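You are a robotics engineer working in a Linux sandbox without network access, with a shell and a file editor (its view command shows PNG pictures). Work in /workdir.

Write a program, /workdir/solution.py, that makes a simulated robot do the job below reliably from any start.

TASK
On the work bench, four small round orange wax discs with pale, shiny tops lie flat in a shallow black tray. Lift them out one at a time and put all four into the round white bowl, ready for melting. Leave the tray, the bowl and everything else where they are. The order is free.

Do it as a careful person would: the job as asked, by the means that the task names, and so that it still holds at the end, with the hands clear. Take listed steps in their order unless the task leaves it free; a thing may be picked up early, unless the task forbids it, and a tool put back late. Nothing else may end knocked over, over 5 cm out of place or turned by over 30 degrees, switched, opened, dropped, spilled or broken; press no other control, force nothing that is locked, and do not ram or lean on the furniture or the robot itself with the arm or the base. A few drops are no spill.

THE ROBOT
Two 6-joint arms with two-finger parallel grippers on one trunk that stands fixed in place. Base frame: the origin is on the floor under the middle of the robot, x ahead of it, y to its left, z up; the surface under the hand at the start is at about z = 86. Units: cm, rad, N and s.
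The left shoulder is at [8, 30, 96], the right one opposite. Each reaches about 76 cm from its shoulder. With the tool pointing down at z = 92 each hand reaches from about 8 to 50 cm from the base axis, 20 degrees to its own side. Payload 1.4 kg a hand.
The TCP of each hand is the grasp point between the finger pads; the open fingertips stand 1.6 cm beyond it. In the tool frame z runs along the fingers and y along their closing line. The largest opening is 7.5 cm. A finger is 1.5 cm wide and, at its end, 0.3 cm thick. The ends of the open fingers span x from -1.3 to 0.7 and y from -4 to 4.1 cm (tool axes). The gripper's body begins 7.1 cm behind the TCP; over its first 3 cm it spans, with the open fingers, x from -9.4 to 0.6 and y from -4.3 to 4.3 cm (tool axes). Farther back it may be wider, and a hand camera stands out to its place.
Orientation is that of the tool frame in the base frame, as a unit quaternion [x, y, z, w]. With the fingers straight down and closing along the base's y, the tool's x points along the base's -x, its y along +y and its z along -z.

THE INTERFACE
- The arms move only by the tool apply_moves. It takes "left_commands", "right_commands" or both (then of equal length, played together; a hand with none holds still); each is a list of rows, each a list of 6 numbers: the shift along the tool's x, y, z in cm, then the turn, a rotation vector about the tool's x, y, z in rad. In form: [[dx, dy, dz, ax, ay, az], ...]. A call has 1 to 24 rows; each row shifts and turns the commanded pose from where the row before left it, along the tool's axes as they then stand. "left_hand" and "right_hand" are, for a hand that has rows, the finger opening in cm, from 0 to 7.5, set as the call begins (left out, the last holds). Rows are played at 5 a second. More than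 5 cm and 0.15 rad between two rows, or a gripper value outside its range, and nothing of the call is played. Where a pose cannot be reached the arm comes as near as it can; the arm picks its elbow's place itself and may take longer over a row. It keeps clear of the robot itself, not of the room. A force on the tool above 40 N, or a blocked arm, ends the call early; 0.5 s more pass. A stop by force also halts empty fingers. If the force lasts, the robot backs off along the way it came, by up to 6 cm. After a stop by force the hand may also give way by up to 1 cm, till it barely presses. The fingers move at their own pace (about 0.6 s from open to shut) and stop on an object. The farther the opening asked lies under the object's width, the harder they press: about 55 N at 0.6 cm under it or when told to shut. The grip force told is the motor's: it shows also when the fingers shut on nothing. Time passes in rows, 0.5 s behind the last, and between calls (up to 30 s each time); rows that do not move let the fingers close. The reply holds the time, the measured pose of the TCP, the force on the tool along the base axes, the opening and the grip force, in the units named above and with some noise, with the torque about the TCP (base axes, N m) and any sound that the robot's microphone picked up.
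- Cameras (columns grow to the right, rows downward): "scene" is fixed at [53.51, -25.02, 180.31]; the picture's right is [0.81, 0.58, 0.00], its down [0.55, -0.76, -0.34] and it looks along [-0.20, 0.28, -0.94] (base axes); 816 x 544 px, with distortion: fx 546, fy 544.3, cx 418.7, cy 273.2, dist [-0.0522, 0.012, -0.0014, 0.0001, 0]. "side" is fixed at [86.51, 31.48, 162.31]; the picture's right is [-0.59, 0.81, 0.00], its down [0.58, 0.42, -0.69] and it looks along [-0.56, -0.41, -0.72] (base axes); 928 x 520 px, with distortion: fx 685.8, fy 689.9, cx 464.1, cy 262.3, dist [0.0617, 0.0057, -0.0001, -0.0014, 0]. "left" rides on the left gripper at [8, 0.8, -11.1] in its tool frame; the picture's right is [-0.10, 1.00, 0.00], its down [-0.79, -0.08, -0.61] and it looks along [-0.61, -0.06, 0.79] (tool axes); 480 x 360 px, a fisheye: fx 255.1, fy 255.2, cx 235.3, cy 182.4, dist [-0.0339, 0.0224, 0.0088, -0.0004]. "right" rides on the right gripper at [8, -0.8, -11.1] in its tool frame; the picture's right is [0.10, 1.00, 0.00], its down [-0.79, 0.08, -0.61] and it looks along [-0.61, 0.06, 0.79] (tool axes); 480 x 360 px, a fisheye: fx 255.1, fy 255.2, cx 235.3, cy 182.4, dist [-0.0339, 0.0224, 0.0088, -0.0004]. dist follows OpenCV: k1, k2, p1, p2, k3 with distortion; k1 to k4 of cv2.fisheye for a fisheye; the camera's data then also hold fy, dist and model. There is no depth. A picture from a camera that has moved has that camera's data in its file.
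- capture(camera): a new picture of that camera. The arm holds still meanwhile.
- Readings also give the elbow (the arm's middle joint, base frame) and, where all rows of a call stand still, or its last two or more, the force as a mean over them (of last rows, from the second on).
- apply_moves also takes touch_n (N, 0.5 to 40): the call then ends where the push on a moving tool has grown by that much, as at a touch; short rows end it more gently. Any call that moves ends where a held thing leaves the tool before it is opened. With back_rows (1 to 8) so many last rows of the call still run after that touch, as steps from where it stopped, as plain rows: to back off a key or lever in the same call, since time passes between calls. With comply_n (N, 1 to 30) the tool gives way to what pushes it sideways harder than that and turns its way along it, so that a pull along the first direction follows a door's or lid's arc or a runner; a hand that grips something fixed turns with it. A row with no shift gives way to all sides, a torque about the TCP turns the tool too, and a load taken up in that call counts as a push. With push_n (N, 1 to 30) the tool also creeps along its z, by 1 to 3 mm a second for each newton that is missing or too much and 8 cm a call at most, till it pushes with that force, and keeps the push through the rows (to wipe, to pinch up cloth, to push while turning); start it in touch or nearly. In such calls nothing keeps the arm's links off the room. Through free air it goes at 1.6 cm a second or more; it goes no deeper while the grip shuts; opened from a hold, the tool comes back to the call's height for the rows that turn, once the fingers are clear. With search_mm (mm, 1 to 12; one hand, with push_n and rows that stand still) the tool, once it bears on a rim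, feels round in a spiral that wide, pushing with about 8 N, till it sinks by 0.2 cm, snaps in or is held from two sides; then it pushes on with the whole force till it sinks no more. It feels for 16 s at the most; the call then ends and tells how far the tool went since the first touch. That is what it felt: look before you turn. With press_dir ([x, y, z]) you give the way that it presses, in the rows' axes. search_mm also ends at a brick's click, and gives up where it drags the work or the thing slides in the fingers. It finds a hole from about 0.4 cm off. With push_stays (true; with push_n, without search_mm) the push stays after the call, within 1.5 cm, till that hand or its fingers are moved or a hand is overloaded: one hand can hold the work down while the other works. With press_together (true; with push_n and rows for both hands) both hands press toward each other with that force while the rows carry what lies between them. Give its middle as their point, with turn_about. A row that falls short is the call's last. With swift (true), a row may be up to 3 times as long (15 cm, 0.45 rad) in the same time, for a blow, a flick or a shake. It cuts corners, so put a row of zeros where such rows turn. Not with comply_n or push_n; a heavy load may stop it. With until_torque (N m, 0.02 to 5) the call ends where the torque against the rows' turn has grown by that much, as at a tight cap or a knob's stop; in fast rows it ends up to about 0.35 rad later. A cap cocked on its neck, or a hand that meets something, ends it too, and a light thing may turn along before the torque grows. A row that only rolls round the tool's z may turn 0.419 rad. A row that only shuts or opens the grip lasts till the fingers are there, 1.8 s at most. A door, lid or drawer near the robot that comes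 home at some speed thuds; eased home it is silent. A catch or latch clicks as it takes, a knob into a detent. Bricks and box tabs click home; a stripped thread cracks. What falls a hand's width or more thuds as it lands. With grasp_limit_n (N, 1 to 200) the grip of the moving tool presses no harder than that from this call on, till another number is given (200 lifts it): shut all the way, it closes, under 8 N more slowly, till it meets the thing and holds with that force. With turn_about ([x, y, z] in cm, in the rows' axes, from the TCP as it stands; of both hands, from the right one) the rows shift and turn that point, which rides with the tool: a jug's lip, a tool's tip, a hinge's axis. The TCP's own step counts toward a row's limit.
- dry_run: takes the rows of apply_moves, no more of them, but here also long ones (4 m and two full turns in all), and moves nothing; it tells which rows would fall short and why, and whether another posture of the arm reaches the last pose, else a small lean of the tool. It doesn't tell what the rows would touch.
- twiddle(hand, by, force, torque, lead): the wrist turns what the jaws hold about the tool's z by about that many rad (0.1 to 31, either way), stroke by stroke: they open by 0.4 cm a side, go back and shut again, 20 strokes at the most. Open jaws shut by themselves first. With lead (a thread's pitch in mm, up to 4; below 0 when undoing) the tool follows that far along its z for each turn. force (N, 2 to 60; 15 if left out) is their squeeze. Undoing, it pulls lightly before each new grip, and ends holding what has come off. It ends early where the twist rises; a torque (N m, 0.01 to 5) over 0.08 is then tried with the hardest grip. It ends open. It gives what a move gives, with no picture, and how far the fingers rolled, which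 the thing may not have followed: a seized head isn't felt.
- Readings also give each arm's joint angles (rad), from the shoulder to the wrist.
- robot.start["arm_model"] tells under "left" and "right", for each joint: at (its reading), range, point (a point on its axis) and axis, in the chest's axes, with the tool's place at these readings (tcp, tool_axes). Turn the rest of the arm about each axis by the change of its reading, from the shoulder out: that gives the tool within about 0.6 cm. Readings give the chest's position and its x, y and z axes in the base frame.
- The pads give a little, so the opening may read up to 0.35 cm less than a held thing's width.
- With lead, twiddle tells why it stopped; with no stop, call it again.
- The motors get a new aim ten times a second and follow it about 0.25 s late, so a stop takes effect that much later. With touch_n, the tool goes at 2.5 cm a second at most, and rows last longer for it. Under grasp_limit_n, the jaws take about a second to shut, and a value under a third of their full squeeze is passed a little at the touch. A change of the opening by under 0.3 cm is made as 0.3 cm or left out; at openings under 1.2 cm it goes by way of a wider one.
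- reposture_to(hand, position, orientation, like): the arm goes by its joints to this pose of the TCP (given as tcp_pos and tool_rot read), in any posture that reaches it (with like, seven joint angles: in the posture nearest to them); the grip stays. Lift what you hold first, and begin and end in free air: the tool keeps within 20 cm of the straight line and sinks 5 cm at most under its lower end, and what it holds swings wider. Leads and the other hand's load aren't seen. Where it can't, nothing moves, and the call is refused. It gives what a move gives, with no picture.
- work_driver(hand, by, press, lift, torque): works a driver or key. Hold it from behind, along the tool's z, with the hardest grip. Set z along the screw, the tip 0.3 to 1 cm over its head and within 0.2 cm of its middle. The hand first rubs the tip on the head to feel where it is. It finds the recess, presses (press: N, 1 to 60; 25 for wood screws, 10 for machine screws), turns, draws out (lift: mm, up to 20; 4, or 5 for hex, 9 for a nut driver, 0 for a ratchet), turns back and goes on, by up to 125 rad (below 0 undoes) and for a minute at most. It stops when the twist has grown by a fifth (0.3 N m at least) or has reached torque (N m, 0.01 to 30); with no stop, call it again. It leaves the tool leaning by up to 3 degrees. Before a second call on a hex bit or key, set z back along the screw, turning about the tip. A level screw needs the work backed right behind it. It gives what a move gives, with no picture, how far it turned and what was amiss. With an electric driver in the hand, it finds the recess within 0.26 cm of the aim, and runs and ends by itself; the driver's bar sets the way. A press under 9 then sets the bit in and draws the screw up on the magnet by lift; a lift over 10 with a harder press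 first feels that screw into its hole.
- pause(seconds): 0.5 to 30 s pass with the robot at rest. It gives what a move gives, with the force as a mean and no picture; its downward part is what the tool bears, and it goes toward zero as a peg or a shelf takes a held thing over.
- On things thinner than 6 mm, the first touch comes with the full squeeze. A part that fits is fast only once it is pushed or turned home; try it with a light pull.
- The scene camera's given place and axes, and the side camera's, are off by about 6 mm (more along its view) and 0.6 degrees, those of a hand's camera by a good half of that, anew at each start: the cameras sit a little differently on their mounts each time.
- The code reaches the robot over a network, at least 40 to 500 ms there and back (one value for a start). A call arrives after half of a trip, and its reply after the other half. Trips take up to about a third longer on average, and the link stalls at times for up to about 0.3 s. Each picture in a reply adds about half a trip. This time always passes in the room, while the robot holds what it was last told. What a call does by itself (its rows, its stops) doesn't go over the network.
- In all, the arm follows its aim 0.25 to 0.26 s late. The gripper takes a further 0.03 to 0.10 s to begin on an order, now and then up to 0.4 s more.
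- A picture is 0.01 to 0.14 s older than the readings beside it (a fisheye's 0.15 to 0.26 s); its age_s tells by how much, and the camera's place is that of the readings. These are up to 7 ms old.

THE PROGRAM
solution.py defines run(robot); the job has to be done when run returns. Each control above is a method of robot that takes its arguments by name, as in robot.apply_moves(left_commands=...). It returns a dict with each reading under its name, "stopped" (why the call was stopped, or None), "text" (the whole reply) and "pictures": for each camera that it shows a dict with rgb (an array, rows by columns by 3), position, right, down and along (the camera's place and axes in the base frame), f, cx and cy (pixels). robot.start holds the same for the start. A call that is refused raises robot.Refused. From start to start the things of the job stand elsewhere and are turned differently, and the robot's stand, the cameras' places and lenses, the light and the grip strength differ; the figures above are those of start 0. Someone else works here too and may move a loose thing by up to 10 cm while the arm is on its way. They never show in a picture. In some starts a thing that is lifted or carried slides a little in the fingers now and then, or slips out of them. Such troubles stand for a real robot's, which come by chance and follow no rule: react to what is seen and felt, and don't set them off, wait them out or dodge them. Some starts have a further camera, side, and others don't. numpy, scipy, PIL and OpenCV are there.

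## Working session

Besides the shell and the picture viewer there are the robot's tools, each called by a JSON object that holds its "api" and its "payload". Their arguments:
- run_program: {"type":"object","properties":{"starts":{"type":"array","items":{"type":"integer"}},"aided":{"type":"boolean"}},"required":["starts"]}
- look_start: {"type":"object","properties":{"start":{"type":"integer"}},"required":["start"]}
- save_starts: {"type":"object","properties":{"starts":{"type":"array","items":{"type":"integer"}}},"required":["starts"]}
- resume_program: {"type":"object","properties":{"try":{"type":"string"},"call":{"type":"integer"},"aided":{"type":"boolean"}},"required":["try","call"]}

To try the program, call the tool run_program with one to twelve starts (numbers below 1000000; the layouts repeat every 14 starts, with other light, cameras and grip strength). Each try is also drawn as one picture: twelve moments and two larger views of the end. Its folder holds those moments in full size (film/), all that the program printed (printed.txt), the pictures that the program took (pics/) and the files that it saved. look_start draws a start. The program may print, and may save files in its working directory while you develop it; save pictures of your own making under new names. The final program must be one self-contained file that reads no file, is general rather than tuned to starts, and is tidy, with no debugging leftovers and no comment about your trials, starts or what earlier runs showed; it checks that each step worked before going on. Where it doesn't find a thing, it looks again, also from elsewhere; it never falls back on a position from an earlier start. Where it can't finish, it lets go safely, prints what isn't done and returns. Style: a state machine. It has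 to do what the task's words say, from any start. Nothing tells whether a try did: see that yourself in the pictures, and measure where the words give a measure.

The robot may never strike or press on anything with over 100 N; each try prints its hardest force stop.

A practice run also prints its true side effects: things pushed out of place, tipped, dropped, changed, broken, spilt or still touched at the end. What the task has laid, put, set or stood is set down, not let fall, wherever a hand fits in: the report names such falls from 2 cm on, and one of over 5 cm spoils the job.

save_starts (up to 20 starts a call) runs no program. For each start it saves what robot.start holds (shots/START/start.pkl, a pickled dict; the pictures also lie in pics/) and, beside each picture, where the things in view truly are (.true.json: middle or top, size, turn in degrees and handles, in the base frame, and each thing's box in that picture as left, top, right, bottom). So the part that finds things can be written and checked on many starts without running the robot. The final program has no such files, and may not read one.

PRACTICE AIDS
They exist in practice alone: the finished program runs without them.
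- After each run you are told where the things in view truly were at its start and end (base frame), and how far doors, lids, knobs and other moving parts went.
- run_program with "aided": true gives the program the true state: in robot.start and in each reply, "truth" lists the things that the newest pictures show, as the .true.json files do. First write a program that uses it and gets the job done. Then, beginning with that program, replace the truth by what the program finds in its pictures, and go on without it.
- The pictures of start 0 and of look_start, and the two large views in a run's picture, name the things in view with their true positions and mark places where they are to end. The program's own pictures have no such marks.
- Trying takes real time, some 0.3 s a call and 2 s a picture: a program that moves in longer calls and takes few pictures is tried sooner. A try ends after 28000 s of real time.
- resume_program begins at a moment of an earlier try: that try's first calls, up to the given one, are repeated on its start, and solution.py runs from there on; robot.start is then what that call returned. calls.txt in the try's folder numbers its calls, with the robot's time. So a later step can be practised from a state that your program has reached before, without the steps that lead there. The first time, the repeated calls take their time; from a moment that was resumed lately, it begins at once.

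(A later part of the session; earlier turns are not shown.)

```bash
cd /workdir && sed -n 1,330p solution.py
```

```text
"""Lift four wax discs out of the black tray, one at a time, and set them into the white bowl.

The fixed camera gives the layout, the hand cameras guide the last centimetres. A disc that is
too far for the arm at the bowl is first moved within its reach by the other arm. One that lies
against a wall is first shoved clear with a fingertip.
Lengths are in cm. A disc's place is the middle of its foot, the bowl's the middle of its rim.
"""
from collections import namedtuple
from itertools import chain, islice, product

import cv2
import numpy as np
from scipy.ndimage import map_coordinates
from scipy.optimize import least_squares
from scipy.spatial import ConvexHull
from scipy.spatial.transform import Rotation

UP = np.array([0.0, 0.0, 1.0])
CORNERS = np.array([(-1, -1), (-1, 1), (1, -1), (1, 1)])

# The things
DISC_COUNT = 4
DISC_RADIUS = 1.87
DISC_PROFILE = np.array([(DISC_RADIUS, 0.2), (1.81, 0.54), (1.70, 0.88), (1.52, 1.21), (1.31, 1.55)])  # radius, height
BENCH_Z = 86.0
FLOOR_Z = BENCH_Z + 0.4  # inside the tray and the bowl
TRAY_HALF = np.array([13.5, 8.5])
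TRAY_WALL = 0.35
TRAY_RIM_Z = BENCH_Z + 2.0
BOWL_RADIUS = 7.5
BOWL_FLOOR_RADIUS = 4.35
BOWL_RIM_Z = BENCH_Z + 6.1
BOWL_DEPTH = BOWL_RIM_Z - FLOOR_Z
WORK_MIDDLE, WORK_HALF = np.array([52.0, 0.0]), np.array([24.0, 50.0])  # the part of the bench that is searched

# The robot; points are in the tool frame
UPPER_ARM, FOREARM, WRIST_LINK = 26.4, 25.2, 7.37
WRIST_BEND = np.radians(100)
WRIST = np.array([-4.3, 0.0, -16.7])
TIP = np.array([0.6, 0.0, 1.6])  # between the fingertips' lowest corners
CAMERA = np.array([8.0, 0.0, -11.1])
FINGER_PROFILE = np.array([  # distance from the tip, x of the slanting edge, thickness
    (0.0, -0.8, 0.33), (0.9, -1.3, 0.53), (1.8, -2.1, 0.72), (4.0, -4.0, 1.35), (5.6, -6.0, 1.85), (7.0, -9.4, 2.3)])
FINGER_EDGE = np.array([  # a finger's outline in the hand camera, y counted from the pad
    (-0.7, 0.09, 1.6), (-0.5, 0.06, 1.6), (-0.27, 0.04, 1.6), (-0.1, 0.03, 1.6), (0.1, 0.03, 1.6),
    (0.25, 0.03, 1.6), (0.4, 0.04, 1.6), (0.55, 0.1, 1.6), (0.6, 0.2, 1.6), (0.6, 0.3, 1.53),
    (0.6, 0.36, 1.27), (0.6, 0.41, 1.06), (0.6, 0.46, 0.85), (0.6, 0.52, 0.6), (0.6, 0.58, 0.33),
    (0.6, 0.63, 0.05), (0.6, 0.67, -0.25)])

# The handling
LEAST_LEAN = 8  # degrees that the fingers lean away from the shoulder
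EASY_LEAN, SAFE_LEAN, MOST_LEAN = 29, 42, 50  # the farther the reach, the more they have to lean
BOWL_LEAN = 18  # leaves the fingers the same room at both their edges
LEAN_AHEAD, LEAN_UP = 2.4, 0.7  # degrees of lean for each cm of a glide
FRICTION_LAG = 1.2  # how far the joints' friction alone may keep the hand above its aim
OPENING = 4.6
GRIP_FORCE = 15
GRIP_PRESS = 0.5  # how far under the ground the hand is aimed while it grips
SURE_WIDTH = (3.5, 3.85)  # a narrower grip sits on the disc's slope, a wider one holds something else too
SHOVE_LENGTH = 3.6
DRAG_HEIGHT = 1.15  # a little under the disc's top, so that a fingertip bears on it
LOW_CARRY = 4.2
OVER_RIM, UNDER_RIM = 2.4, 2.3  # where the hand stops to look at the bowl
TRAVEL_Z = BOWL_RIM_Z + 3.5
MOST_ATTEMPTS = 30


# ---------------------------------------------------------------- geometry

def unit(v):
    return v / (np.linalg.norm(v, axis=-1, keepdims=True) + 1e-9)


def gap(a, b):
    """Distance as seen from above."""
    return np.linalg.norm(a[..., :2] - b[..., :2], axis=-1)


def at_height(point, z):
    return np.array([point[0], point[1], z])


def ramp(x, low, high):
    return np.clip((x - low) / (high - low), 0.0, 1.0)


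def ring(radius, z, count):
    a = np.linspace(0, 2 * np.pi, count, endpoint=False)
    return np.stack([radius * np.cos(a), radius * np.sin(a), np.full(count, z)], axis=1)


def grid(centre, half, step, z):
    hx, hy = np.broadcast_to(half, 2)
    x, y = np.meshgrid(np.arange(-hx, hx + 1e-6, step), np.arange(-hy, hy + 1e-6, step), indexing="ij")
    return np.stack([centre[0] + x.ravel(), centre[1] + y.ravel(), np.full(x.size, z)], axis=1)


def sight_lines(disc, camera):
    return np.linspace(disc + ring(DISC_RADIUS, 0.4, 8), camera[None], 30)


def ahead_of(rot):
    """The level direction across the hand's closing line, toward which the fingers lean."""
    return unit(np.cross(rot[:, 1], UP))


def lean_of(rot):
    return np.degrees(np.arctan2(rot[:, 2] @ ahead_of(rot), -rot[2, 2]))


def hand_body():
    """Points on the open fingers, between their tips and under the camera; from the tip, in tool axes."""
    back = np.r_[np.arange(0, 3, 0.4), np.arange(3.4, 7.1, 0.6)]
    edge, thickness = (np.interp(back, FINGER_PROFILE[:, 0], FINGER_PROFILE[:, k]) for k in (1, 2))
    fingers = [(x, side * (OPENING / 2 + y), TIP[2] - b) for b, e, t in zip(back, edge, thickness)
               for x in (e, (e + TIP[0]) / 2, TIP[0]) for y in (0, t) for side in (-1, 1)]
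    between = [(TIP[0], y, TIP[2]) for y in np.linspace(-OPENING / 2, OPENING / 2, 12)]
    camera = [(x, y, -9.5) for x in (6.0, 8.0, 10.0) for y in (-2.0, 0.0, 2.0)]
    return np.array(fingers + between + camera) - TIP


DISC = np.vstack([ring(radius, z, 36) for radius, z in DISC_PROFILE])
UPTURNED_DISC = DISC * [1, 1, -1] + DISC_PROFILE[-1, 1] * UP
HAND = hand_body()


# ---------------------------------------------------------------- seeing

class View:
    """A picture with its camera, and how orange, black, white and glaring each pixel is."""

    def __init__(self, picture):
        self.rgb = np.asarray(picture["rgb"], np.float32)
        self.origin = np.array(picture["position"], float)
        self.axes = np.array([picture["right"], picture["down"], picture["along"]], float)
        self.focal = np.array([picture["f"], picture.get("fy", picture["f"])])
        self.centre = np.array([picture["cx"], picture["cy"]])
        self.dist = np.r_[picture.get("dist", []), np.zeros(5)]
        self.fisheye = picture.get("model") == "fisheye"
        self.smooth = cv2.GaussianBlur(self.rgb, (0, 0), 0.7)
        red, green, blue = np.moveaxis(np.log(self.smooth + 10), 2, 0)
        self.warmth = warmth = red - blue
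        self.orange = np.clip(warmth, 0, 1.6)
        self.wood = np.median(warmth[warmth > np.percentile(warmth, 70)])
        self.black = -self.orange - 0.5 * red
        self.white = np.minimum(blue, green) - np.clip(warmth, 0, 1)
        self.whitest = np.percentile(self.white, 99)
        self.glare = ramp(self.smooth.min(axis=2), 150, 200)

    def project(self, points):
        c = (points - self.origin) @ self.axes.T
        k = self.dist
        if self.fisheye:
            r = np.hypot(c[..., 0], c[..., 1]) + 1e-9
            t = np.minimum(np.arctan2(r, c[..., 2]), 1.6)
            t = t * (1 + t**2 * (k[0] + t**2 * (k[1] + t**2 * (k[2] + t**2 * k[3]))))
            xy = c[..., :2] * (t / r)[..., None]
        else:
            depth = np.maximum(c[..., 2], 1.0)
            x, y = np.clip(c[..., 0] / depth, -1.3, 1.3), np.clip(c[..., 1] / depth, -1.3, 1.3)
            r2 = x * x + y * y
            s = 1 + r2 * (k[0] + r2 * (k[1] + r2 * k[4]))
            xy = np.stack([x * s + 2 * k[2] * x * y + k[3] * (r2 + 2 * x * x),
                           y * s + 2 * k[3] * x * y + k[2] * (r2 + 2 * y * y)], axis=-1)
        return xy * self.focal + self.centre

    def sees(self, uv, margin=3):
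        size = np.array(self.rgb.shape[1::-1])
        return np.all((uv >= margin) & (uv < size - margin), axis=-1)

    def shows_wood(self, points):
        return abs(sample(self.warmth, self.project(points)) - self.wood) < 0.25

    def pixels_per_cm(self, point):
        return self.focal[0] / np.linalg.norm(point - self.origin)


def sample(image, uv):
    if image.ndim == 3:
        return np.stack([sample(image[..., c], uv) for c in range(3)], axis=-1)
    return map_coordinates(image, [uv[..., 1], uv[..., 0]], order=1, mode="nearest")


def peaks(points, score, least, apart, most):
    score, found = score.copy(), []
    while len(found) < most and score.max() > least:
        k = score.argmax()
        found.append((points[k], score[k]))
        score[gap(points, points[k]) < apart] = -np.inf
    return found


def soften(miss, scale):
    return np.sign(miss) * scale * np.sqrt(np.log1p((miss / scale) ** 2))


def find_edges(view, inner, outer, uv, normals, reach):
    """Along each normal: the pixel where `inner` drops to `outer`, and how steep the drop is."""
    def line(steps):
        return uv[:, None] + steps[..., None] * normals[:, None]

    steps = np.arange(-reach, reach + 0.01, 0.5)
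    drop = sample(inner, line(steps - 1.75)) - sample(outer, line(steps + 1.75))
    best = np.argmax(drop * (1 - 0.35 * (steps / reach) ** 2), axis=1)
    offset = steps[best]
    for _ in range(2):
        colour = sample(view.rgb, line(offset[:, None] + np.linspace(-2.5, 2.5, 11)))
        span = colour[:, 0] - colour[:, -1]
        share = np.einsum("nkc,nc->nk", colour - colour[:, -1:], span) / (np.sum(span**2, axis=1)[:, None] + 1)
        offset = offset + np.clip(0.5 * (np.clip(share, 0, 1).sum(axis=1) - 5.5), -1, 1)
    return uv + offset[:, None] * normals, drop[np.arange(len(uv)), best] * view.sees(uv)


def outward_normals(uv, tangents):
    normals = unit(tangents[:, ::-1] * [1, -1])
    return normals * np.sign(np.sum(normals * (uv - uv.mean(axis=0))))


def silhouette(view, points, count):
    """Points spread evenly round the outline of a convex body, and their normals in the picture."""
    uv = view.project(points)
    order = cv2.convexHull(uv.astype(np.float32), returnPoints=False).ravel()
    after = np.roll(order, -1)
    edges = uv[after] - uv[order]
    ends = np.r_[0, np.cumsum(np.linalg.norm(edges, axis=1))]
    along = (np.arange(count) + 0.5) / count * ends[-1]
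    k = np.searchsorted(ends, along) - 1
    share = ((along - ends[k]) / (ends[k + 1] - ends[k]))[:, None]
    return points[order[k]] * (1 - share) + points[after[k]] * share, outward_normals(uv[order[k]], edges[k])


def locate_fingers(view, tcp, rot, opening):
    """The shift of the hand camera, in tool axes, that puts the fingers where it sees them, and the fit's quality."""
    fingers = [tcp + ((FINGER_EDGE + [0, opening / 2, 0]) * [1, side, 1]) @ rot.T for side in (-1, 1)]
    normals = np.vstack([outward_normals(uv, np.gradient(uv, axis=0)) for uv in map(view.project, fingers)])
    points = np.vstack(fingers)
    dark = -np.log(view.smooth.max(axis=2) + 20)
    shifts = np.mgrid[-1.4:1.41:0.1, -1.4:1.41:0.1, -1.6:1.61:0.4].reshape(3, -1).T @ view.axes
    uv = view.project(points - shifts[:, None])
    contrast = np.clip(sample(dark, uv - 1.5 * normals) - sample(dark, uv + 2 * normals), -0.2, 0.3)
    shift = shifts[contrast.mean(axis=1).argmax()]

    def miss(shift):
        return np.sum((view.project(points - shift) - found) * normals, axis=1)

    for reach in (3, 2, 1.5):
        found, drop = find_edges(view, dark, dark, view.project(points - shift), normals, reach)
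        weight = ramp(drop, 0.06, 0.16)
        shift = least_squares(lambda s: np.r_[weight * miss(s), s], shift, loss="soft_l1", f_scale=0.5).x
    return rot.T @ shift, np.mean(weight * (abs(miss(shift)) < 0.8))


def spot_discs(view, places, most=8, crowded=False):
    """Places among those given where an orange patch of a disc's size stands out, with a score, best first."""
    middle = places + 0.8 * UP
    sight = unit(middle - view.origin)
    across = unit(np.cross(sight, UP))
    rise = abs(sight[:, 2:])
    upright = np.cross(across, sight) * np.minimum(DISC_RADIUS, 1.6 * rise + 0.7 * np.sqrt(1 - rise**2))
    uv = view.project(middle)
    axes = np.stack([view.project(middle + DISC_RADIUS * across) - uv, view.project(middle + upright) - uv], axis=1)
    inside = uv[:, None] + np.vstack([ring(0.78, 0, 14), ring(0.4, 0, 6)])[:, :2] @ axes
    around = uv[:, None] + ring(1.3, 0, 16)[:, :2] @ axes
    orange = sample(view.orange, inside)
    glare = sample(view.glare, inside) * (1 - ramp(sample(view.glare, around).mean(axis=1), 0.1, 0.4))[:, None]
    rank = np.round(13.4 + 0.25 * glare.sum(axis=1, keepdims=True)).astype(int)
    wax = np.take_along_axis(np.sort(orange, axis=1), rank, axis=1)
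    filled = np.maximum(np.minimum(orange, wax), glare * wax).mean(axis=1)
    outside = np.sort(sample(view.orange, around), axis=1) * (0.6 if crowded else 1.0)
    score = filled - outside[:, 4:13].mean(axis=1) * 0.8 - outside[:, 13:].mean(axis=1) * 0.2
    score *= view.sees(inside, 0).all(axis=1) & (wax[:, 0] > view.wood + 0.25)
    return peaks(places, score, 0.2, 2.8, most)


def fit_disc(view, place, body=DISC, tilt=(0, 0, 0)):
    """Fit a disc's outline. Gives its place, its axis and the share of the outline that was found."""
    def pose(x, points):
        return Rotation.from_rotvec(x[3:]).apply(points) + x[:3]

    def miss(x):
        return np.sum((view.project(pose(x, outline)) - found) * normals, axis=1)

    outer = abs(view.orange - np.median(sample(view.orange, view.project(place + ring(3.2, 0, 24)))))
    inner = np.maximum(outer, view.glare)
    x = guess = np.r_[place, tilt]
    freedom = np.array([1.5, 1.5, 1.5, 0.08, 0.08, 0.08])
    for reach in np.maximum(view.pixels_per_cm(place) * np.array([0.45, 0.3, 0.15, 0.1]), 1.5):
        points, normals = silhouette(view, pose(x, body), 56)
        outline = Rotation.from_rotvec(-x[3:]).apply(points - x[:3])
        found, drop = find_edges(view, inner, outer, view.project(points), normals, reach)
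        weight = ramp(drop, 0.06, 0.2)
        x = least_squares(lambda x: np.r_[weight * soften(miss(x), reach / 3), (x - guess) / freedom], x).x
    place = at_height(x, pose(x, body)[:, 2].min() - body[:, 2].min())
    return place, Rotation.from_rotvec(x[3:]).apply(UP), np.mean(weight * (abs(miss(x)) < 1.0))


def find_disc(view, expected, within):
    """The best fit of the disc that is nearest to the expected place, or None. It may lie upturned or propped up."""
    spots = spot_discs(view, grid(expected, within + 1, 0.25, expected[2]))
    spot = min((spot for spot, _ in spots), key=lambda spot: gap(spot, expected), default=expected)
    sight = unit(spot + 0.8 * UP - view.origin)
    level = unit(sight * [1, 1, 0])
    flat = [expected] + [spot + depth * sight + beyond * level for depth in (-3, -1.5, 0, 1.5) for beyond in (0, 0.4)]
    propped = [(spot + depth * sight + 0.2 * UP - 0.7 * np.cross(tilt, UP), body, tilt)
               for depth in (-3, -1) for body in (DISC, UPTURNED_DISC) for tilt in ring(0.6, 0, 8)]
    place, axis, quality = expected, UP, 0.0
    for guesses, gain in ((product(flat, [DISC]), 0), (product(flat, [UPTURNED_DISC]), 0.03), (propped, 0.12)):
        if quality < 0.97 - gain:
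            fits = (fit_disc(view, *guess) for guess in guesses)
            fits = [fit for fit in fits if fit[0][2] > BENCH_Z - 1.2]
            fit = max(fits, key=lambda fit: fit[2], default=(place, axis, 0))
            if fit[2] >= quality + gain:
                place, axis, quality = fit
    if quality < 0.93:  # where its outline is partly missed, a disc seems smaller and so farther down
        place = place + sight * max(expected[2] - 0.25 - place[2], 0) / sight[2]
    on_sight = place + sight * (expected[2] - place[2]) / sight[2]
    near = min(gap(place, expected), gap(on_sight, expected)) < within
    return (place, axis, quality) if near and quality > 0.5 else None


def fit_bowl(view, place):
    """Fit the bowl's rim. Gives its middle and the share of it that was found."""
    def rim(x):
        return view.project(Rotation.from_rotvec([x[3], x[4], 0]).apply(ring(x[5], 0, 72)) + x[:3])

    def miss(x):
        return np.sum((rim(x) - found) * normals, axis=1)

    x = guess = np.r_[place, 0, 0, BOWL_RADIUS - 0.04]  # middle, tilt and radius
    scale = view.pixels_per_cm(place)
```

View /workdir/runs/035_start124/film.png

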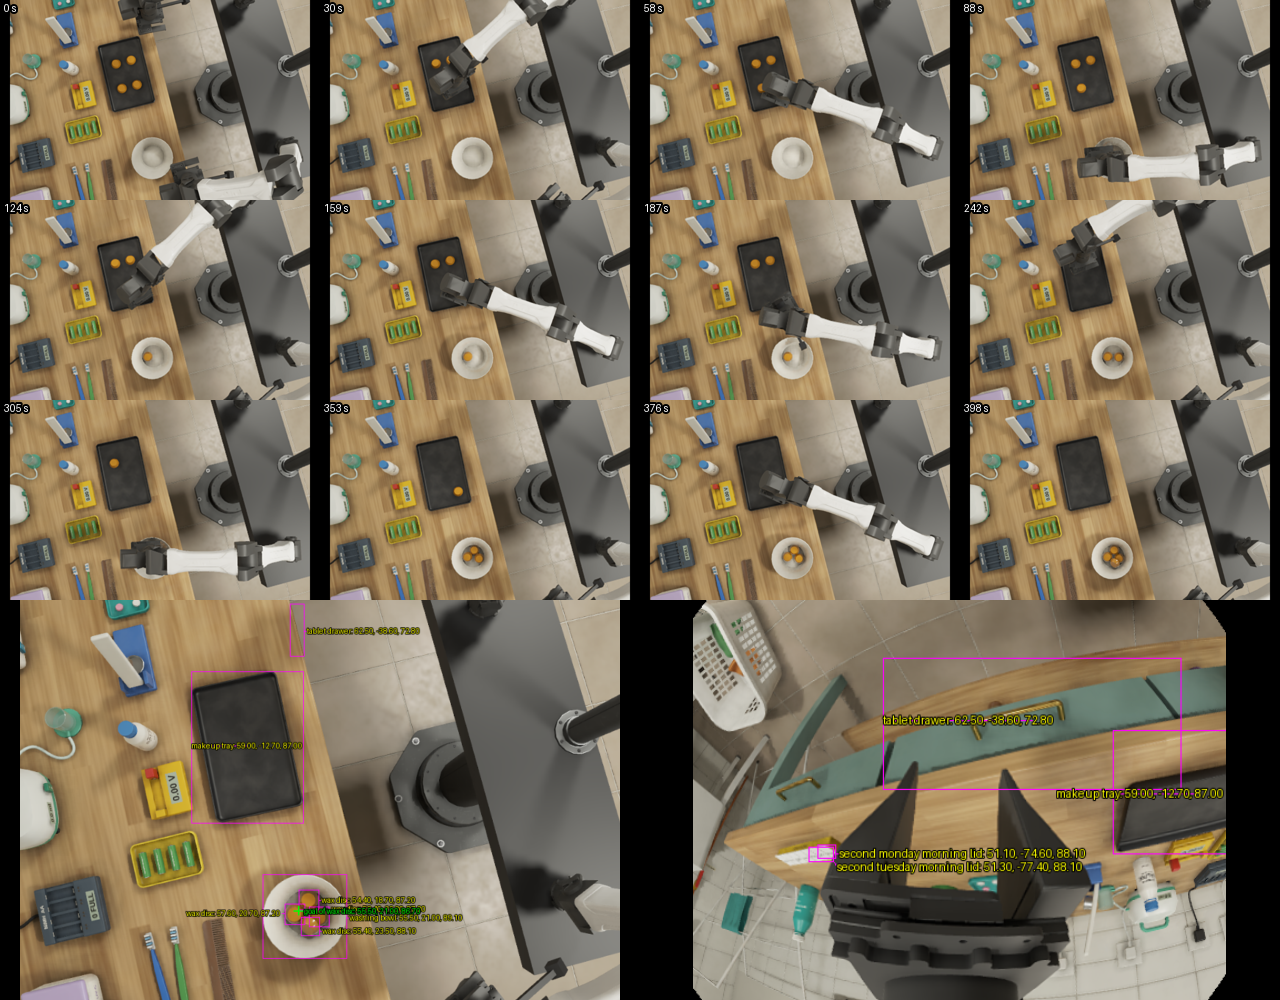

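```bash
cd /workdir && sed -n 330,700p solution.py
```

```text
    scale = view.pixels_per_cm(place)
    freedom = np.array([3.0, 3.0, 1.5, 0.05, 0.05, 0.002] if view.fisheye else [3.0, 3.0, 0.1, 0.003, 0.003, 0.1])
    for reach in np.maximum(scale * np.array([0.9, 0.6, 0.3, 0.15, 0.1]), 1.5):
        uv = rim(x)
        normals = outward_normals(uv, np.roll(uv, 1, axis=0) - np.roll(uv, -1, axis=0))
        found, drop = find_edges(view, view.white, view.white, uv, normals, reach)
        weight = ramp(drop, 0.08, 0.25)
        x = least_squares(lambda x: np.r_[weight * soften(miss(x), reach / 3), (x - guess) / freedom], x).x
    return x[:3], np.mean(weight * (abs(miss(x)) < max(1.2, 0.1 * scale)))


def find_bowl(view, places):
    """The white bowl, searched among the places given, or None."""
    inside, around = (view.project(places[:, None] + ring(BOWL_RADIUS + d, 0, 32)) for d in (-0.9, 0.9))
    white = sample(view.white, inside)
    contrast = np.clip(white - sample(view.white, around), -0.2, 0.5) * view.sees(around)
    score = np.mean(contrast * ramp(white, view.whitest - 1.0, view.whitest - 0.5), axis=1)
    fits = [fit_bowl(view, place) for place, _ in peaks(places, score, 0.08, 4.0, 3)]
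    place, quality = max(fits, key=lambda fit: fit[1], default=(None, 0.0))
    return place if quality > 0.5 else None


def fit_tray(view, middle, heading):
    """Fit the tray's outline. Gives its middle, its turn and the share of the outline that was found."""
    def pose(x, points):
        return Rotation.from_euler("z", x[2]).apply(points * [x[3], x[3], 1]) + at_height(x, 0)

    def miss(x):
        return np.sum((view.project(pose(x, outline)) - found) * normals, axis=1)

    body = np.vstack([ring(1.2, 0, 16) + at_height((TRAY_HALF - 1.2 - inset) * corner, z)
                      for inset, z in ((0.0, TRAY_RIM_Z), (0.35, BENCH_Z + 0.2)) for corner in CORNERS])
    x = np.r_[middle[:2], heading, 1.0]  # the last is a scale, since the camera's distance is known only roughly
    for reach in np.maximum(view.pixels_per_cm(middle) * np.array([1.5, 0.8, 0.4, 0.2]), 1.5):
        points, normals = silhouette(view, pose(x, body), 100)
        outline = Rotation.from_euler("z", -x[2]).apply(points - at_height(x, 0)) / [x[3], x[3], 1]
        found, drop = find_edges(view, view.black, view.black, view.project(points), normals, reach)
        weight = ramp(drop, 0.08, 0.25)
        x = least_squares(lambda x: np.r_[weight * soften(miss(x), reach / 3), (x[3] - 1) / 0.01], x).x
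    quality = np.mean(weight * (abs(miss(x)) < max(1.2, 0.25 * view.pixels_per_cm(middle))))
    return at_height(x, FLOOR_Z), Rotation.from_euler("z", x[2]).as_matrix(), quality


def find_tray(view, places):
    """The black tray's middle and turn, searched among the places given, or None."""
    a, b = np.linspace(-0.88, 0.88, 14), np.linspace(-0.82, 0.82, 9)
    outward = np.array([(0, s) for s in (-1, 1) for _ in a] + [(s, 0) for s in (-1, 1) for _ in b])
    rim = np.array([(t, s) for s in (-1, 1) for t in a] + [(s, t) for s in (-1, 1) for t in b]) * TRAY_HALF
    guesses = []
    for heading in np.radians(np.arange(0, 180, 6)):
        turn = Rotation.from_euler("z", heading).as_matrix()[:, :2].T
        inside, around = (view.project(places[:, None] + (rim + d * outward) @ turn) for d in (-0.6, 1.4))
        score = np.clip(sample(view.black, inside) - sample(view.black, around), -0.2, 0.7).mean(axis=1)
        guesses.append((score.max(), places[score.argmax()], heading))
    middle, turn, quality = fit_tray(view, *max(guesses, key=lambda guess: guess[0])[1:])
    return (middle, turn) if quality > 0.45 else None


# ---------------------------------------------------------------- the layout

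class Layout:
    """The bowl, the tray and the discs as one picture shows them. The bowl and tray given stand in if it doesn't."""

    def __init__(self, view, bowl=None, tray=None):
        self.view = view
        found = find_bowl(view, grid(WORK_MIDDLE, WORK_HALF, 0.8, BOWL_RIM_Z))
        self.bowl, self.tray = bowl if found is None else found, tray
        self.inside, self.outside = [], []
        if self.bowl is None:
            return
        places = grid(WORK_MIDDLE, WORK_HALF, 0.5, FLOOR_Z)
        at_rim = places + (view.origin - places) * BOWL_DEPTH / (view.origin[2] - FLOOR_Z)  # on their sight lines
        beside_bowl = np.minimum(gap(places, self.bowl), gap(at_rim, self.bowl)) > BOWL_RADIUS - 1.5
        for place, score in spot_discs(view, places[beside_bowl]):
            quality = fit_disc(view, place)[2]
            if quality > 0.62 and score + quality > 1.1:
                self.outside.append(spot_discs(view, grid(place, 0.5, 0.125, FLOOR_Z), 1)[0][0])
        places = grid(self.bowl, BOWL_FLOOR_RADIUS, 0.2, FLOOR_Z)
        places = places[gap(places, self.bowl) < BOWL_FLOOR_RADIUS]
        self.inside = [place for place, _ in spot_discs(view, places, DISC_COUNT, crowded=True)]
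        if self.outside:
            near = tray[0] if tray else np.median(self.outside, axis=0)
            self.tray = find_tray(view, grid(near, 16, 1.0, TRAY_RIM_Z - 0.3)) or tray
            self.outside = [self.settle(disc) for disc in self.outside]

    def settle(self, disc):
        """The disc put on its ground, and out of the tray's wall if it seems to be a little way in."""
        if self.beyond_tray(disc) < 0:
            middle, turn = self.tray
            along, room = (disc - middle) @ turn, np.r_[TRAY_HALF - TRAY_WALL - DISC_RADIUS, np.inf]
            disc = disc + turn @ np.clip(np.clip(along, -room, room) - along, -0.5, 0.5)
        return at_height(disc, self.ground(disc))

    def beyond_tray(self, points):
        """How far the points lie outside the tray's rim; negative inside it."""
        if self.tray is None:
            return np.full(points.shape[:-1], np.inf)
        middle, turn = self.tray
        return np.max(abs(((points - middle) @ turn)[..., :2]) - TRAY_HALF, axis=-1)

    def ground(self, points):
        return np.where(self.beyond_tray(points) < 0, FLOOR_Z, BENCH_Z)

    def room(self, points, without=None):
        """How far the points are from the tray's wall, the bowl and the discs."""
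        wall = abs(self.beyond_tray(points) + TRAY_WALL / 2) - TRAY_WALL / 2
        discs = [gap(points, disc) - DISC_RADIUS for disc in self.outside if disc is not without]
        return np.min([wall, gap(points, self.bowl) - BOWL_RADIUS] + discs, axis=0)

    def is_propped(self, disc):
        """Whether the disc is so close to the wall or to another disc that it must be leaning on it."""
        return self.room(disc, disc) < 1.45 < gap(disc, self.bowl) - BOWL_RADIUS

    def relief(self, points, margin, without=None):
        """The height of what lies under the points or within the margin of them."""
        beyond = self.beyond_tray(points)
        top = np.where((beyond > -TRAY_WALL - margin) & (beyond < margin), TRAY_RIM_Z, self.ground(points))
        r = gap(points, self.bowl)
        bowl = np.interp(r + margin, [BOWL_FLOOR_RADIUS, BOWL_RADIUS - 0.1], [FLOOR_Z, BOWL_RIM_Z])
        top = np.where(r < BOWL_RADIUS + 3 * margin, bowl, top)
        for disc in self.inside + self.outside:
            if disc is not without:
                height = np.interp(gap(points, disc) - margin, *DISC_PROFILE[::-1].T, right=-np.inf)
                top = np.maximum(top, disc[2] + height)
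        return top

    def overlap(self, points, margin, without=None):
        """How much higher the points would have to be to clear everything by the margin."""
        return max(np.max(self.relief(points, margin, without) - points[..., 2]), 0.0)

    def is_hidden(self, place, camera):
        """Whether the bowl is between the camera and a disc at this place."""
        lines = sight_lines(place, camera)
        radius = np.interp(lines[..., 2], [BENCH_Z, BOWL_RIM_Z + 0.3], [BOWL_FLOOR_RADIUS, BOWL_RADIUS + 0.7], right=0)
        return np.any(gap(lines, self.bowl) < radius)

    def inland(self, points):
        """How far the points lie within the outline round the tray and the bowl's foot, where the bench surely is."""
        middle, turn = self.tray
        feet = np.vstack([middle + (CORNERS * TRAY_HALF) @ turn[:, :2].T, self.bowl + ring(BOWL_FLOOR_RADIUS, 0, 12)])
        sides = ConvexHull(feet[:, :2]).equations
        return -np.max(points[..., :2] @ sides[:, :2].T + sides[:, 2], axis=-1)

    def is_bare(self, place, radius=7.0):
        """Whether there is no other thing round this place than the tray, the bowl and the discs."""
        points = place + np.vstack([ring(share * radius, 0, 24) for share in (0.2, 0.45, 0.7, 1.0)])
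        known = [self.beyond_tray(points) < 1.5, gap(points, self.bowl) < BOWL_RADIUS + 3]
        known += [gap(points, disc) < 3 for disc in self.outside]
        return np.all(self.view.shows_wood(points) | np.any(known, axis=0) | (self.inland(points) < -1))


# ---------------------------------------------------------------- planning

# A way to take on a disc, with the hand turned by `swing` and leaning by at least `lean`.
# The hand comes down `aside` of the disc, then grips it or moves by `shove`.
# `relay` is the plan for setting it down for the other arm. Costs count as degrees of lean.
Plan = namedtuple("Plan", "cost arm place swing lean aside shove relay",
                  defaults=(0, LEAST_LEAN, np.zeros(3), None, None))


def cheapest(plans):
    return min(plans, key=lambda plan: plan.cost)


def grip_tip(disc, rot):
    """Where the tip goes so that the pads meet the disc's foot at its widest."""
    return disc - max(0.7 - 0.012 * lean_of(rot), 0.2) * ahead_of(rot)


def hindrance(layout, tips, rot, place, disc, slack=0.0):
    """The cost of what is in the way of the hand at these tips, or of its camera's sight of the place."""
    hand, camera = tips[:, None] + HAND @ rot.T, tips[0] + UP + rot @ (CAMERA - TIP)
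    at_bowl = (gap(hand, layout.bowl) < BOWL_RADIUS + 0.5) & (hand[..., 2] < BOWL_RIM_Z + 0.3)
    if at_bowl.any() or layout.is_hidden(place, camera):
        return np.inf
    weights = {0.05: 25, 0.25: 8, 0.5: 3}  # by margin
    cost = sum(weight * layout.overlap(hand, margin + slack, disc) for margin, weight in weights.items())
    return cost + 4 * layout.overlap(sight_lines(place, camera), 0.1, disc)


def stances(arm, layout, place):
    """The turns that the hand can take at a place, each as a plan with only its own cost."""
    near_bowl = gap(place, layout.bowl) < BOWL_RADIUS + 8
    swings = [0] + [sign * swing for swing in range(15, 76 if near_bowl else 61, 15) for sign in (1, -1)]
    for swing, lean in product(swings, (LEAST_LEAN, 22, 32, 40) if near_bowl else (LEAST_LEAN,)):
        rot = arm.attitude(place + 4 * UP, swing, lean)
        if lean_of(rot) < (MOST_LEAN if lean == LEAST_LEAN else lean + 0.5):
            yield Plan(lean_of(rot) + 0.1 * abs(swing), arm, place, swing, lean), rot


def plan_grip(arm, layout, disc, place=None, slack=0.0):
    """The best way for the arm to straddle the disc where it lies, or at another place."""
    best = Plan(np.inf, arm, disc if place is None else place)
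    for plan, rot in stances(arm, layout, best.place):
        if plan.cost < best.cost:
            cost = hindrance(layout, grip_tip(plan.place, rot)[None], rot, plan.place, disc, slack)
            best = cheapest([best, plan._replace(cost=plan.cost + cost)])
            if plan.swing == 0 and cost < 0.5:
                break
    return best


def plan_shove(arm, layout, disc):
    """The best way for the arm to move the disc into the open with a finger behind it or, at the bowl, on top."""
    best = Plan(np.inf, arm, disc)
    steps = np.linspace(0, SHOVE_LENGTH, 10)[:, None]
    height = TRAY_RIM_Z + 0.4 - disc[2] if layout.is_propped(disc) else 0.5
    holds = [(2.2, height, 0), (1.95, height, 3), (1.7, height, 8)]  # from the disc's middle, height, risk
    if gap(disc, layout.bowl) < BOWL_RADIUS + 5:
        holds += [(0.0, DRAG_HEIGHT, 5), (-0.7, DRAG_HEIGHT, 10)]
    for (plan, rot), side, slant in product(stances(arm, layout, disc), (-1, 1), np.radians([0, 15, -15, 30, -30])):
        way = -side * np.cos(slant) * rot[:, 1] + np.sin(slant) * ahead_of(rot)
        room = layout.room(disc + steps * way, disc)
        blocked = room.min() < min(room[0], DISC_RADIUS) - 0.05 or room[-1] < min(room[0] + 0.7, 4.0)
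        end = disc + SHOVE_LENGTH * way
        if blocked or plan.cost > best.cost or layout.inland(end) < min(layout.inland(disc), DISC_RADIUS):
            continue
        outlook = 5 * max(4.0 - room[-1], 0) + 15 * (not layout.is_bare(end, 4.0))
        for distance, height, risk in holds:
            finger = height * UP - distance * way + 0.4 * (distance <= 0) * ahead_of(rot)
            aside = finger - side * OPENING / 2 * rot[:, 1]
            cost = hindrance(layout, grip_tip(disc + aside, rot) + steps * way, rot, disc, disc) + outlook + risk
            best = cheapest([best, plan._replace(cost=plan.cost + cost, aside=aside, shove=SHOVE_LENGTH * way)])
    return best


def plan_relay(helper, placer, layout, disc, weighed):
    """Where the helper best sets the disc down for the placer: in the tray if it can, else on the bare bench."""
    middle = (disc + layout.bowl) / 2
    places = grid(middle, [14, 18], 0.5, BENCH_Z)
    places[:, 2] = layout.ground(places)
    places = places[(layout.room(places, disc) > 4.0) & (gap(places, layout.bowl) > BOWL_RADIUS + 6)]
    places = places[layout.inland(places) > DISC_RADIUS]
    reach = np.maximum(gap(places, placer.pivot), gap(places, helper.pivot))
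    places = places[np.argsort(np.maximum(reach, 47) + 0.02 * gap(places, middle))]
    in_tray = iter(places[places[:, 2] > BENCH_Z])
    on_bench = filter(layout.is_bare, places[places[:, 2] == BENCH_Z])
    best = Plan(np.inf, helper, disc)
    for candidates in (in_tray, on_bench):
        for place in islice(candidates, 40):
            laying, taking = (weighed(plan_grip(arm, layout, disc, place, 0.4)) for arm in (helper, placer))
            best = cheapest([best, laying._replace(cost=max(laying.cost, taking.cost))])
        if best.cost <= SAFE_LEAN:
            break
    return best


def plan_in_bowl(layout, load, rot):
    """The tip's place, from the bowl's middle, at which the held disc gets lowest, out of the way of the next."""
    body = np.vstack([HAND, load]) @ rot.T
    spots = grid(layout.bowl, 2.6, 0.2, 0.0)
    tips = at_height(-load.mean(axis=0) @ rot.T, 0) + spots
    heights = np.max(layout.relief(tips[:, None] + body, 0.3) - body[:, 2], axis=1)
    apart = np.min([np.full(len(spots), 4.0)] + [gap(spots, disc) for disc in layout.inside], axis=0)
    ahead = (spots - layout.bowl) @ ahead_of(rot)
    k = np.argmin(heights - 0.2 * apart - 0.1 * gap(spots, layout.bowl) - 0.02 * ahead)
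    return at_height(tips[k], heights[k]) - layout.bowl


# ---------------------------------------------------------------- the arms

class Setback(Exception):
    """A step didn't work out."""


class Arm:
    """One arm. Poses are those of its fingertips (TIP), with the hand's turn as its camera has shown it to be."""

    def __init__(self, robot, side):
        self.robot, self.side = robot, side
        joints = np.array(robot.start["arm_model"][side]["point"]) + robot.start["chest position"]
        self.pivot, self.shoulder = joints[:2]
        self.twist = np.eye(3)  # from the turn that the motors read to the true one
        self.camera_shift = None
        self.offsets = [np.zeros(3)]  # from places in the layout to where this arm has found them
        self.note(robot.start)
        self.aim = self.tcp, self.read_rot

    def note(self, reply):
        self.tcp = np.array(reply[f"{self.side}_tcp_pos"])
        self.read_rot = Rotation.from_quat(reply[f"{self.side}_tool_rot"]).as_matrix()
        self.opening = reply[f"{self.side}_gripper_width"]

    @property
    def rot(self):
        return self.read_rot @ self.twist

    @property
    def tip(self):
        return self.tcp + self.rot @ TIP

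    @property
    def swing(self):
        """Degrees by which the hand is turned from facing straight away from the shoulder."""
        out, ahead = self.tip - self.pivot, ahead_of(self.rot)
        return np.degrees(np.arctan2(np.cross(out, ahead)[2], out @ ahead))

    @property
    def lag(self):
        """How far the hand stays above its aim."""
        return self.tcp[2] - self.aim[0][2]

    @property
    def holding(self):
        return 2 * DISC_PROFILE[-1, 0] < self.opening < OPENING - 0.4

    def check_hold(self):
        if not self.holding:
            raise Setback("the disc has slipped out")

    def attitude(self, tip, swing=0, least=LEAST_LEAN):
        """The most upright turn of the hand with which the arm reaches this point."""
        out = tip - self.pivot
        leans = np.radians(np.arange(min(least, 60), 61))
        angles = np.stack([np.full(len(leans), np.arctan2(out[1], out[0]) + np.radians(swing)), -leans], axis=1)
        rots = Rotation.from_euler("ZY", angles).as_matrix() @ np.diag([-1.0, 1.0, -1.0])
        read = rots @ self.twist.T
        wrist = tip - rots @ TIP + read @ WRIST
        radial = unit((wrist - self.pivot) * [1, 1, 0])
        pitch = np.arctan2(read[:, 2, 2], np.sum(read[:, :, 2] * radial, axis=1))
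        far = gap(wrist, self.pivot) - gap(self.shoulder, self.pivot) - WRIST_LINK * np.cos(pitch)
        high = wrist[:, 2] - self.shoulder[2] - WRIST_LINK * np.sin(pitch)
        span = np.hypot(far, high)
        sag = np.arccos(np.clip((span**2 + FOREARM**2 - UPPER_ARM**2) / (2 * span * FOREARM), -1, 1))
        reached = (span < UPPER_ARM + FOREARM - 0.7) & (np.arctan2(high, far) - sag - pitch < WRIST_BEND)
        return rots[reached.argmax() if reached.any() else -1]

    def pose_over(self, place, height, swing=0, least=LEAST_LEAN):
        """The pose over a place from which a glide ends there as upright as the reach allows."""
        lean = lean_of(self.attitude(place + 4 * UP, swing, least)) + LEAN_UP * height
        return place + height * UP, self.attitude(place + height * UP, swing, lean)

    def leaning_to(self, tip):
        """The turn at a point nearby that keeps the shoulder from reversing, and so its friction steady."""
        lean = lean_of(self.rot) + (tip - self.tip) @ (LEAN_AHEAD * ahead_of(self.rot) + LEAN_UP * UP)
        return self.attitude(tip, self.swing, max(lean, 0))

    def play(self, aims, pace=1.0, rest=1, opening=None, **options):
        """Lead the commanded pose through these poses of the TCP, at so many cm a row."""
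        tcp, rot = self.aim
        rows, path = [], []
        for goal, goal_rot in aims:
            turn = Rotation.from_matrix(rot.T @ goal_rot).as_rotvec()
            count = int(max(1, np.ceil(np.linalg.norm(goal - tcp) / pace), np.ceil(np.linalg.norm(turn) / 0.08)))
            shift = (goal - tcp) / count
            for _ in range(count):
                rows.append(np.r_[rot.T @ shift, turn / count].tolist())
                tcp, rot = tcp + shift, rot @ Rotation.from_rotvec(turn / count).as_matrix()
                path.append((tcp, rot))
        rows += [[0.0] * 6] * rest
        path += [(tcp, rot)] * rest
        if opening is not None:
            options[f"{self.side}_hand"] = opening
        for k in range(0, len(rows), 24):
            reply = self.robot.apply_moves(**{f"{self.side}_commands": rows[k:k + 24]}, **options)
            self.note(reply)
            self.aim = path[k:k + 24][-1]
            short = "out of reach" in reply["text"]
            if reply["stopped"] or short or np.linalg.norm(self.tcp - self.aim[0]) > 4:
                self.aim = self.tcp, self.read_rot  # the robot goes on from where it has got to
                if reply["stopped"]:
                    raise Setback(reply["stopped"])
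                return

    def go(self, *poses, **options):
        """Pass through these poses (tip, turn), to within the joints' friction."""
        self.play([(tip - rot @ TIP, rot @ self.twist.T) for tip, rot in poses], **options)

    def glide(self, tip, pace=0.7):
        """A short move by just what is missing to this point, which cancels the friction's lag."""
        (tcp, aim_rot), rot = self.aim, self.leaning_to(tip)
```

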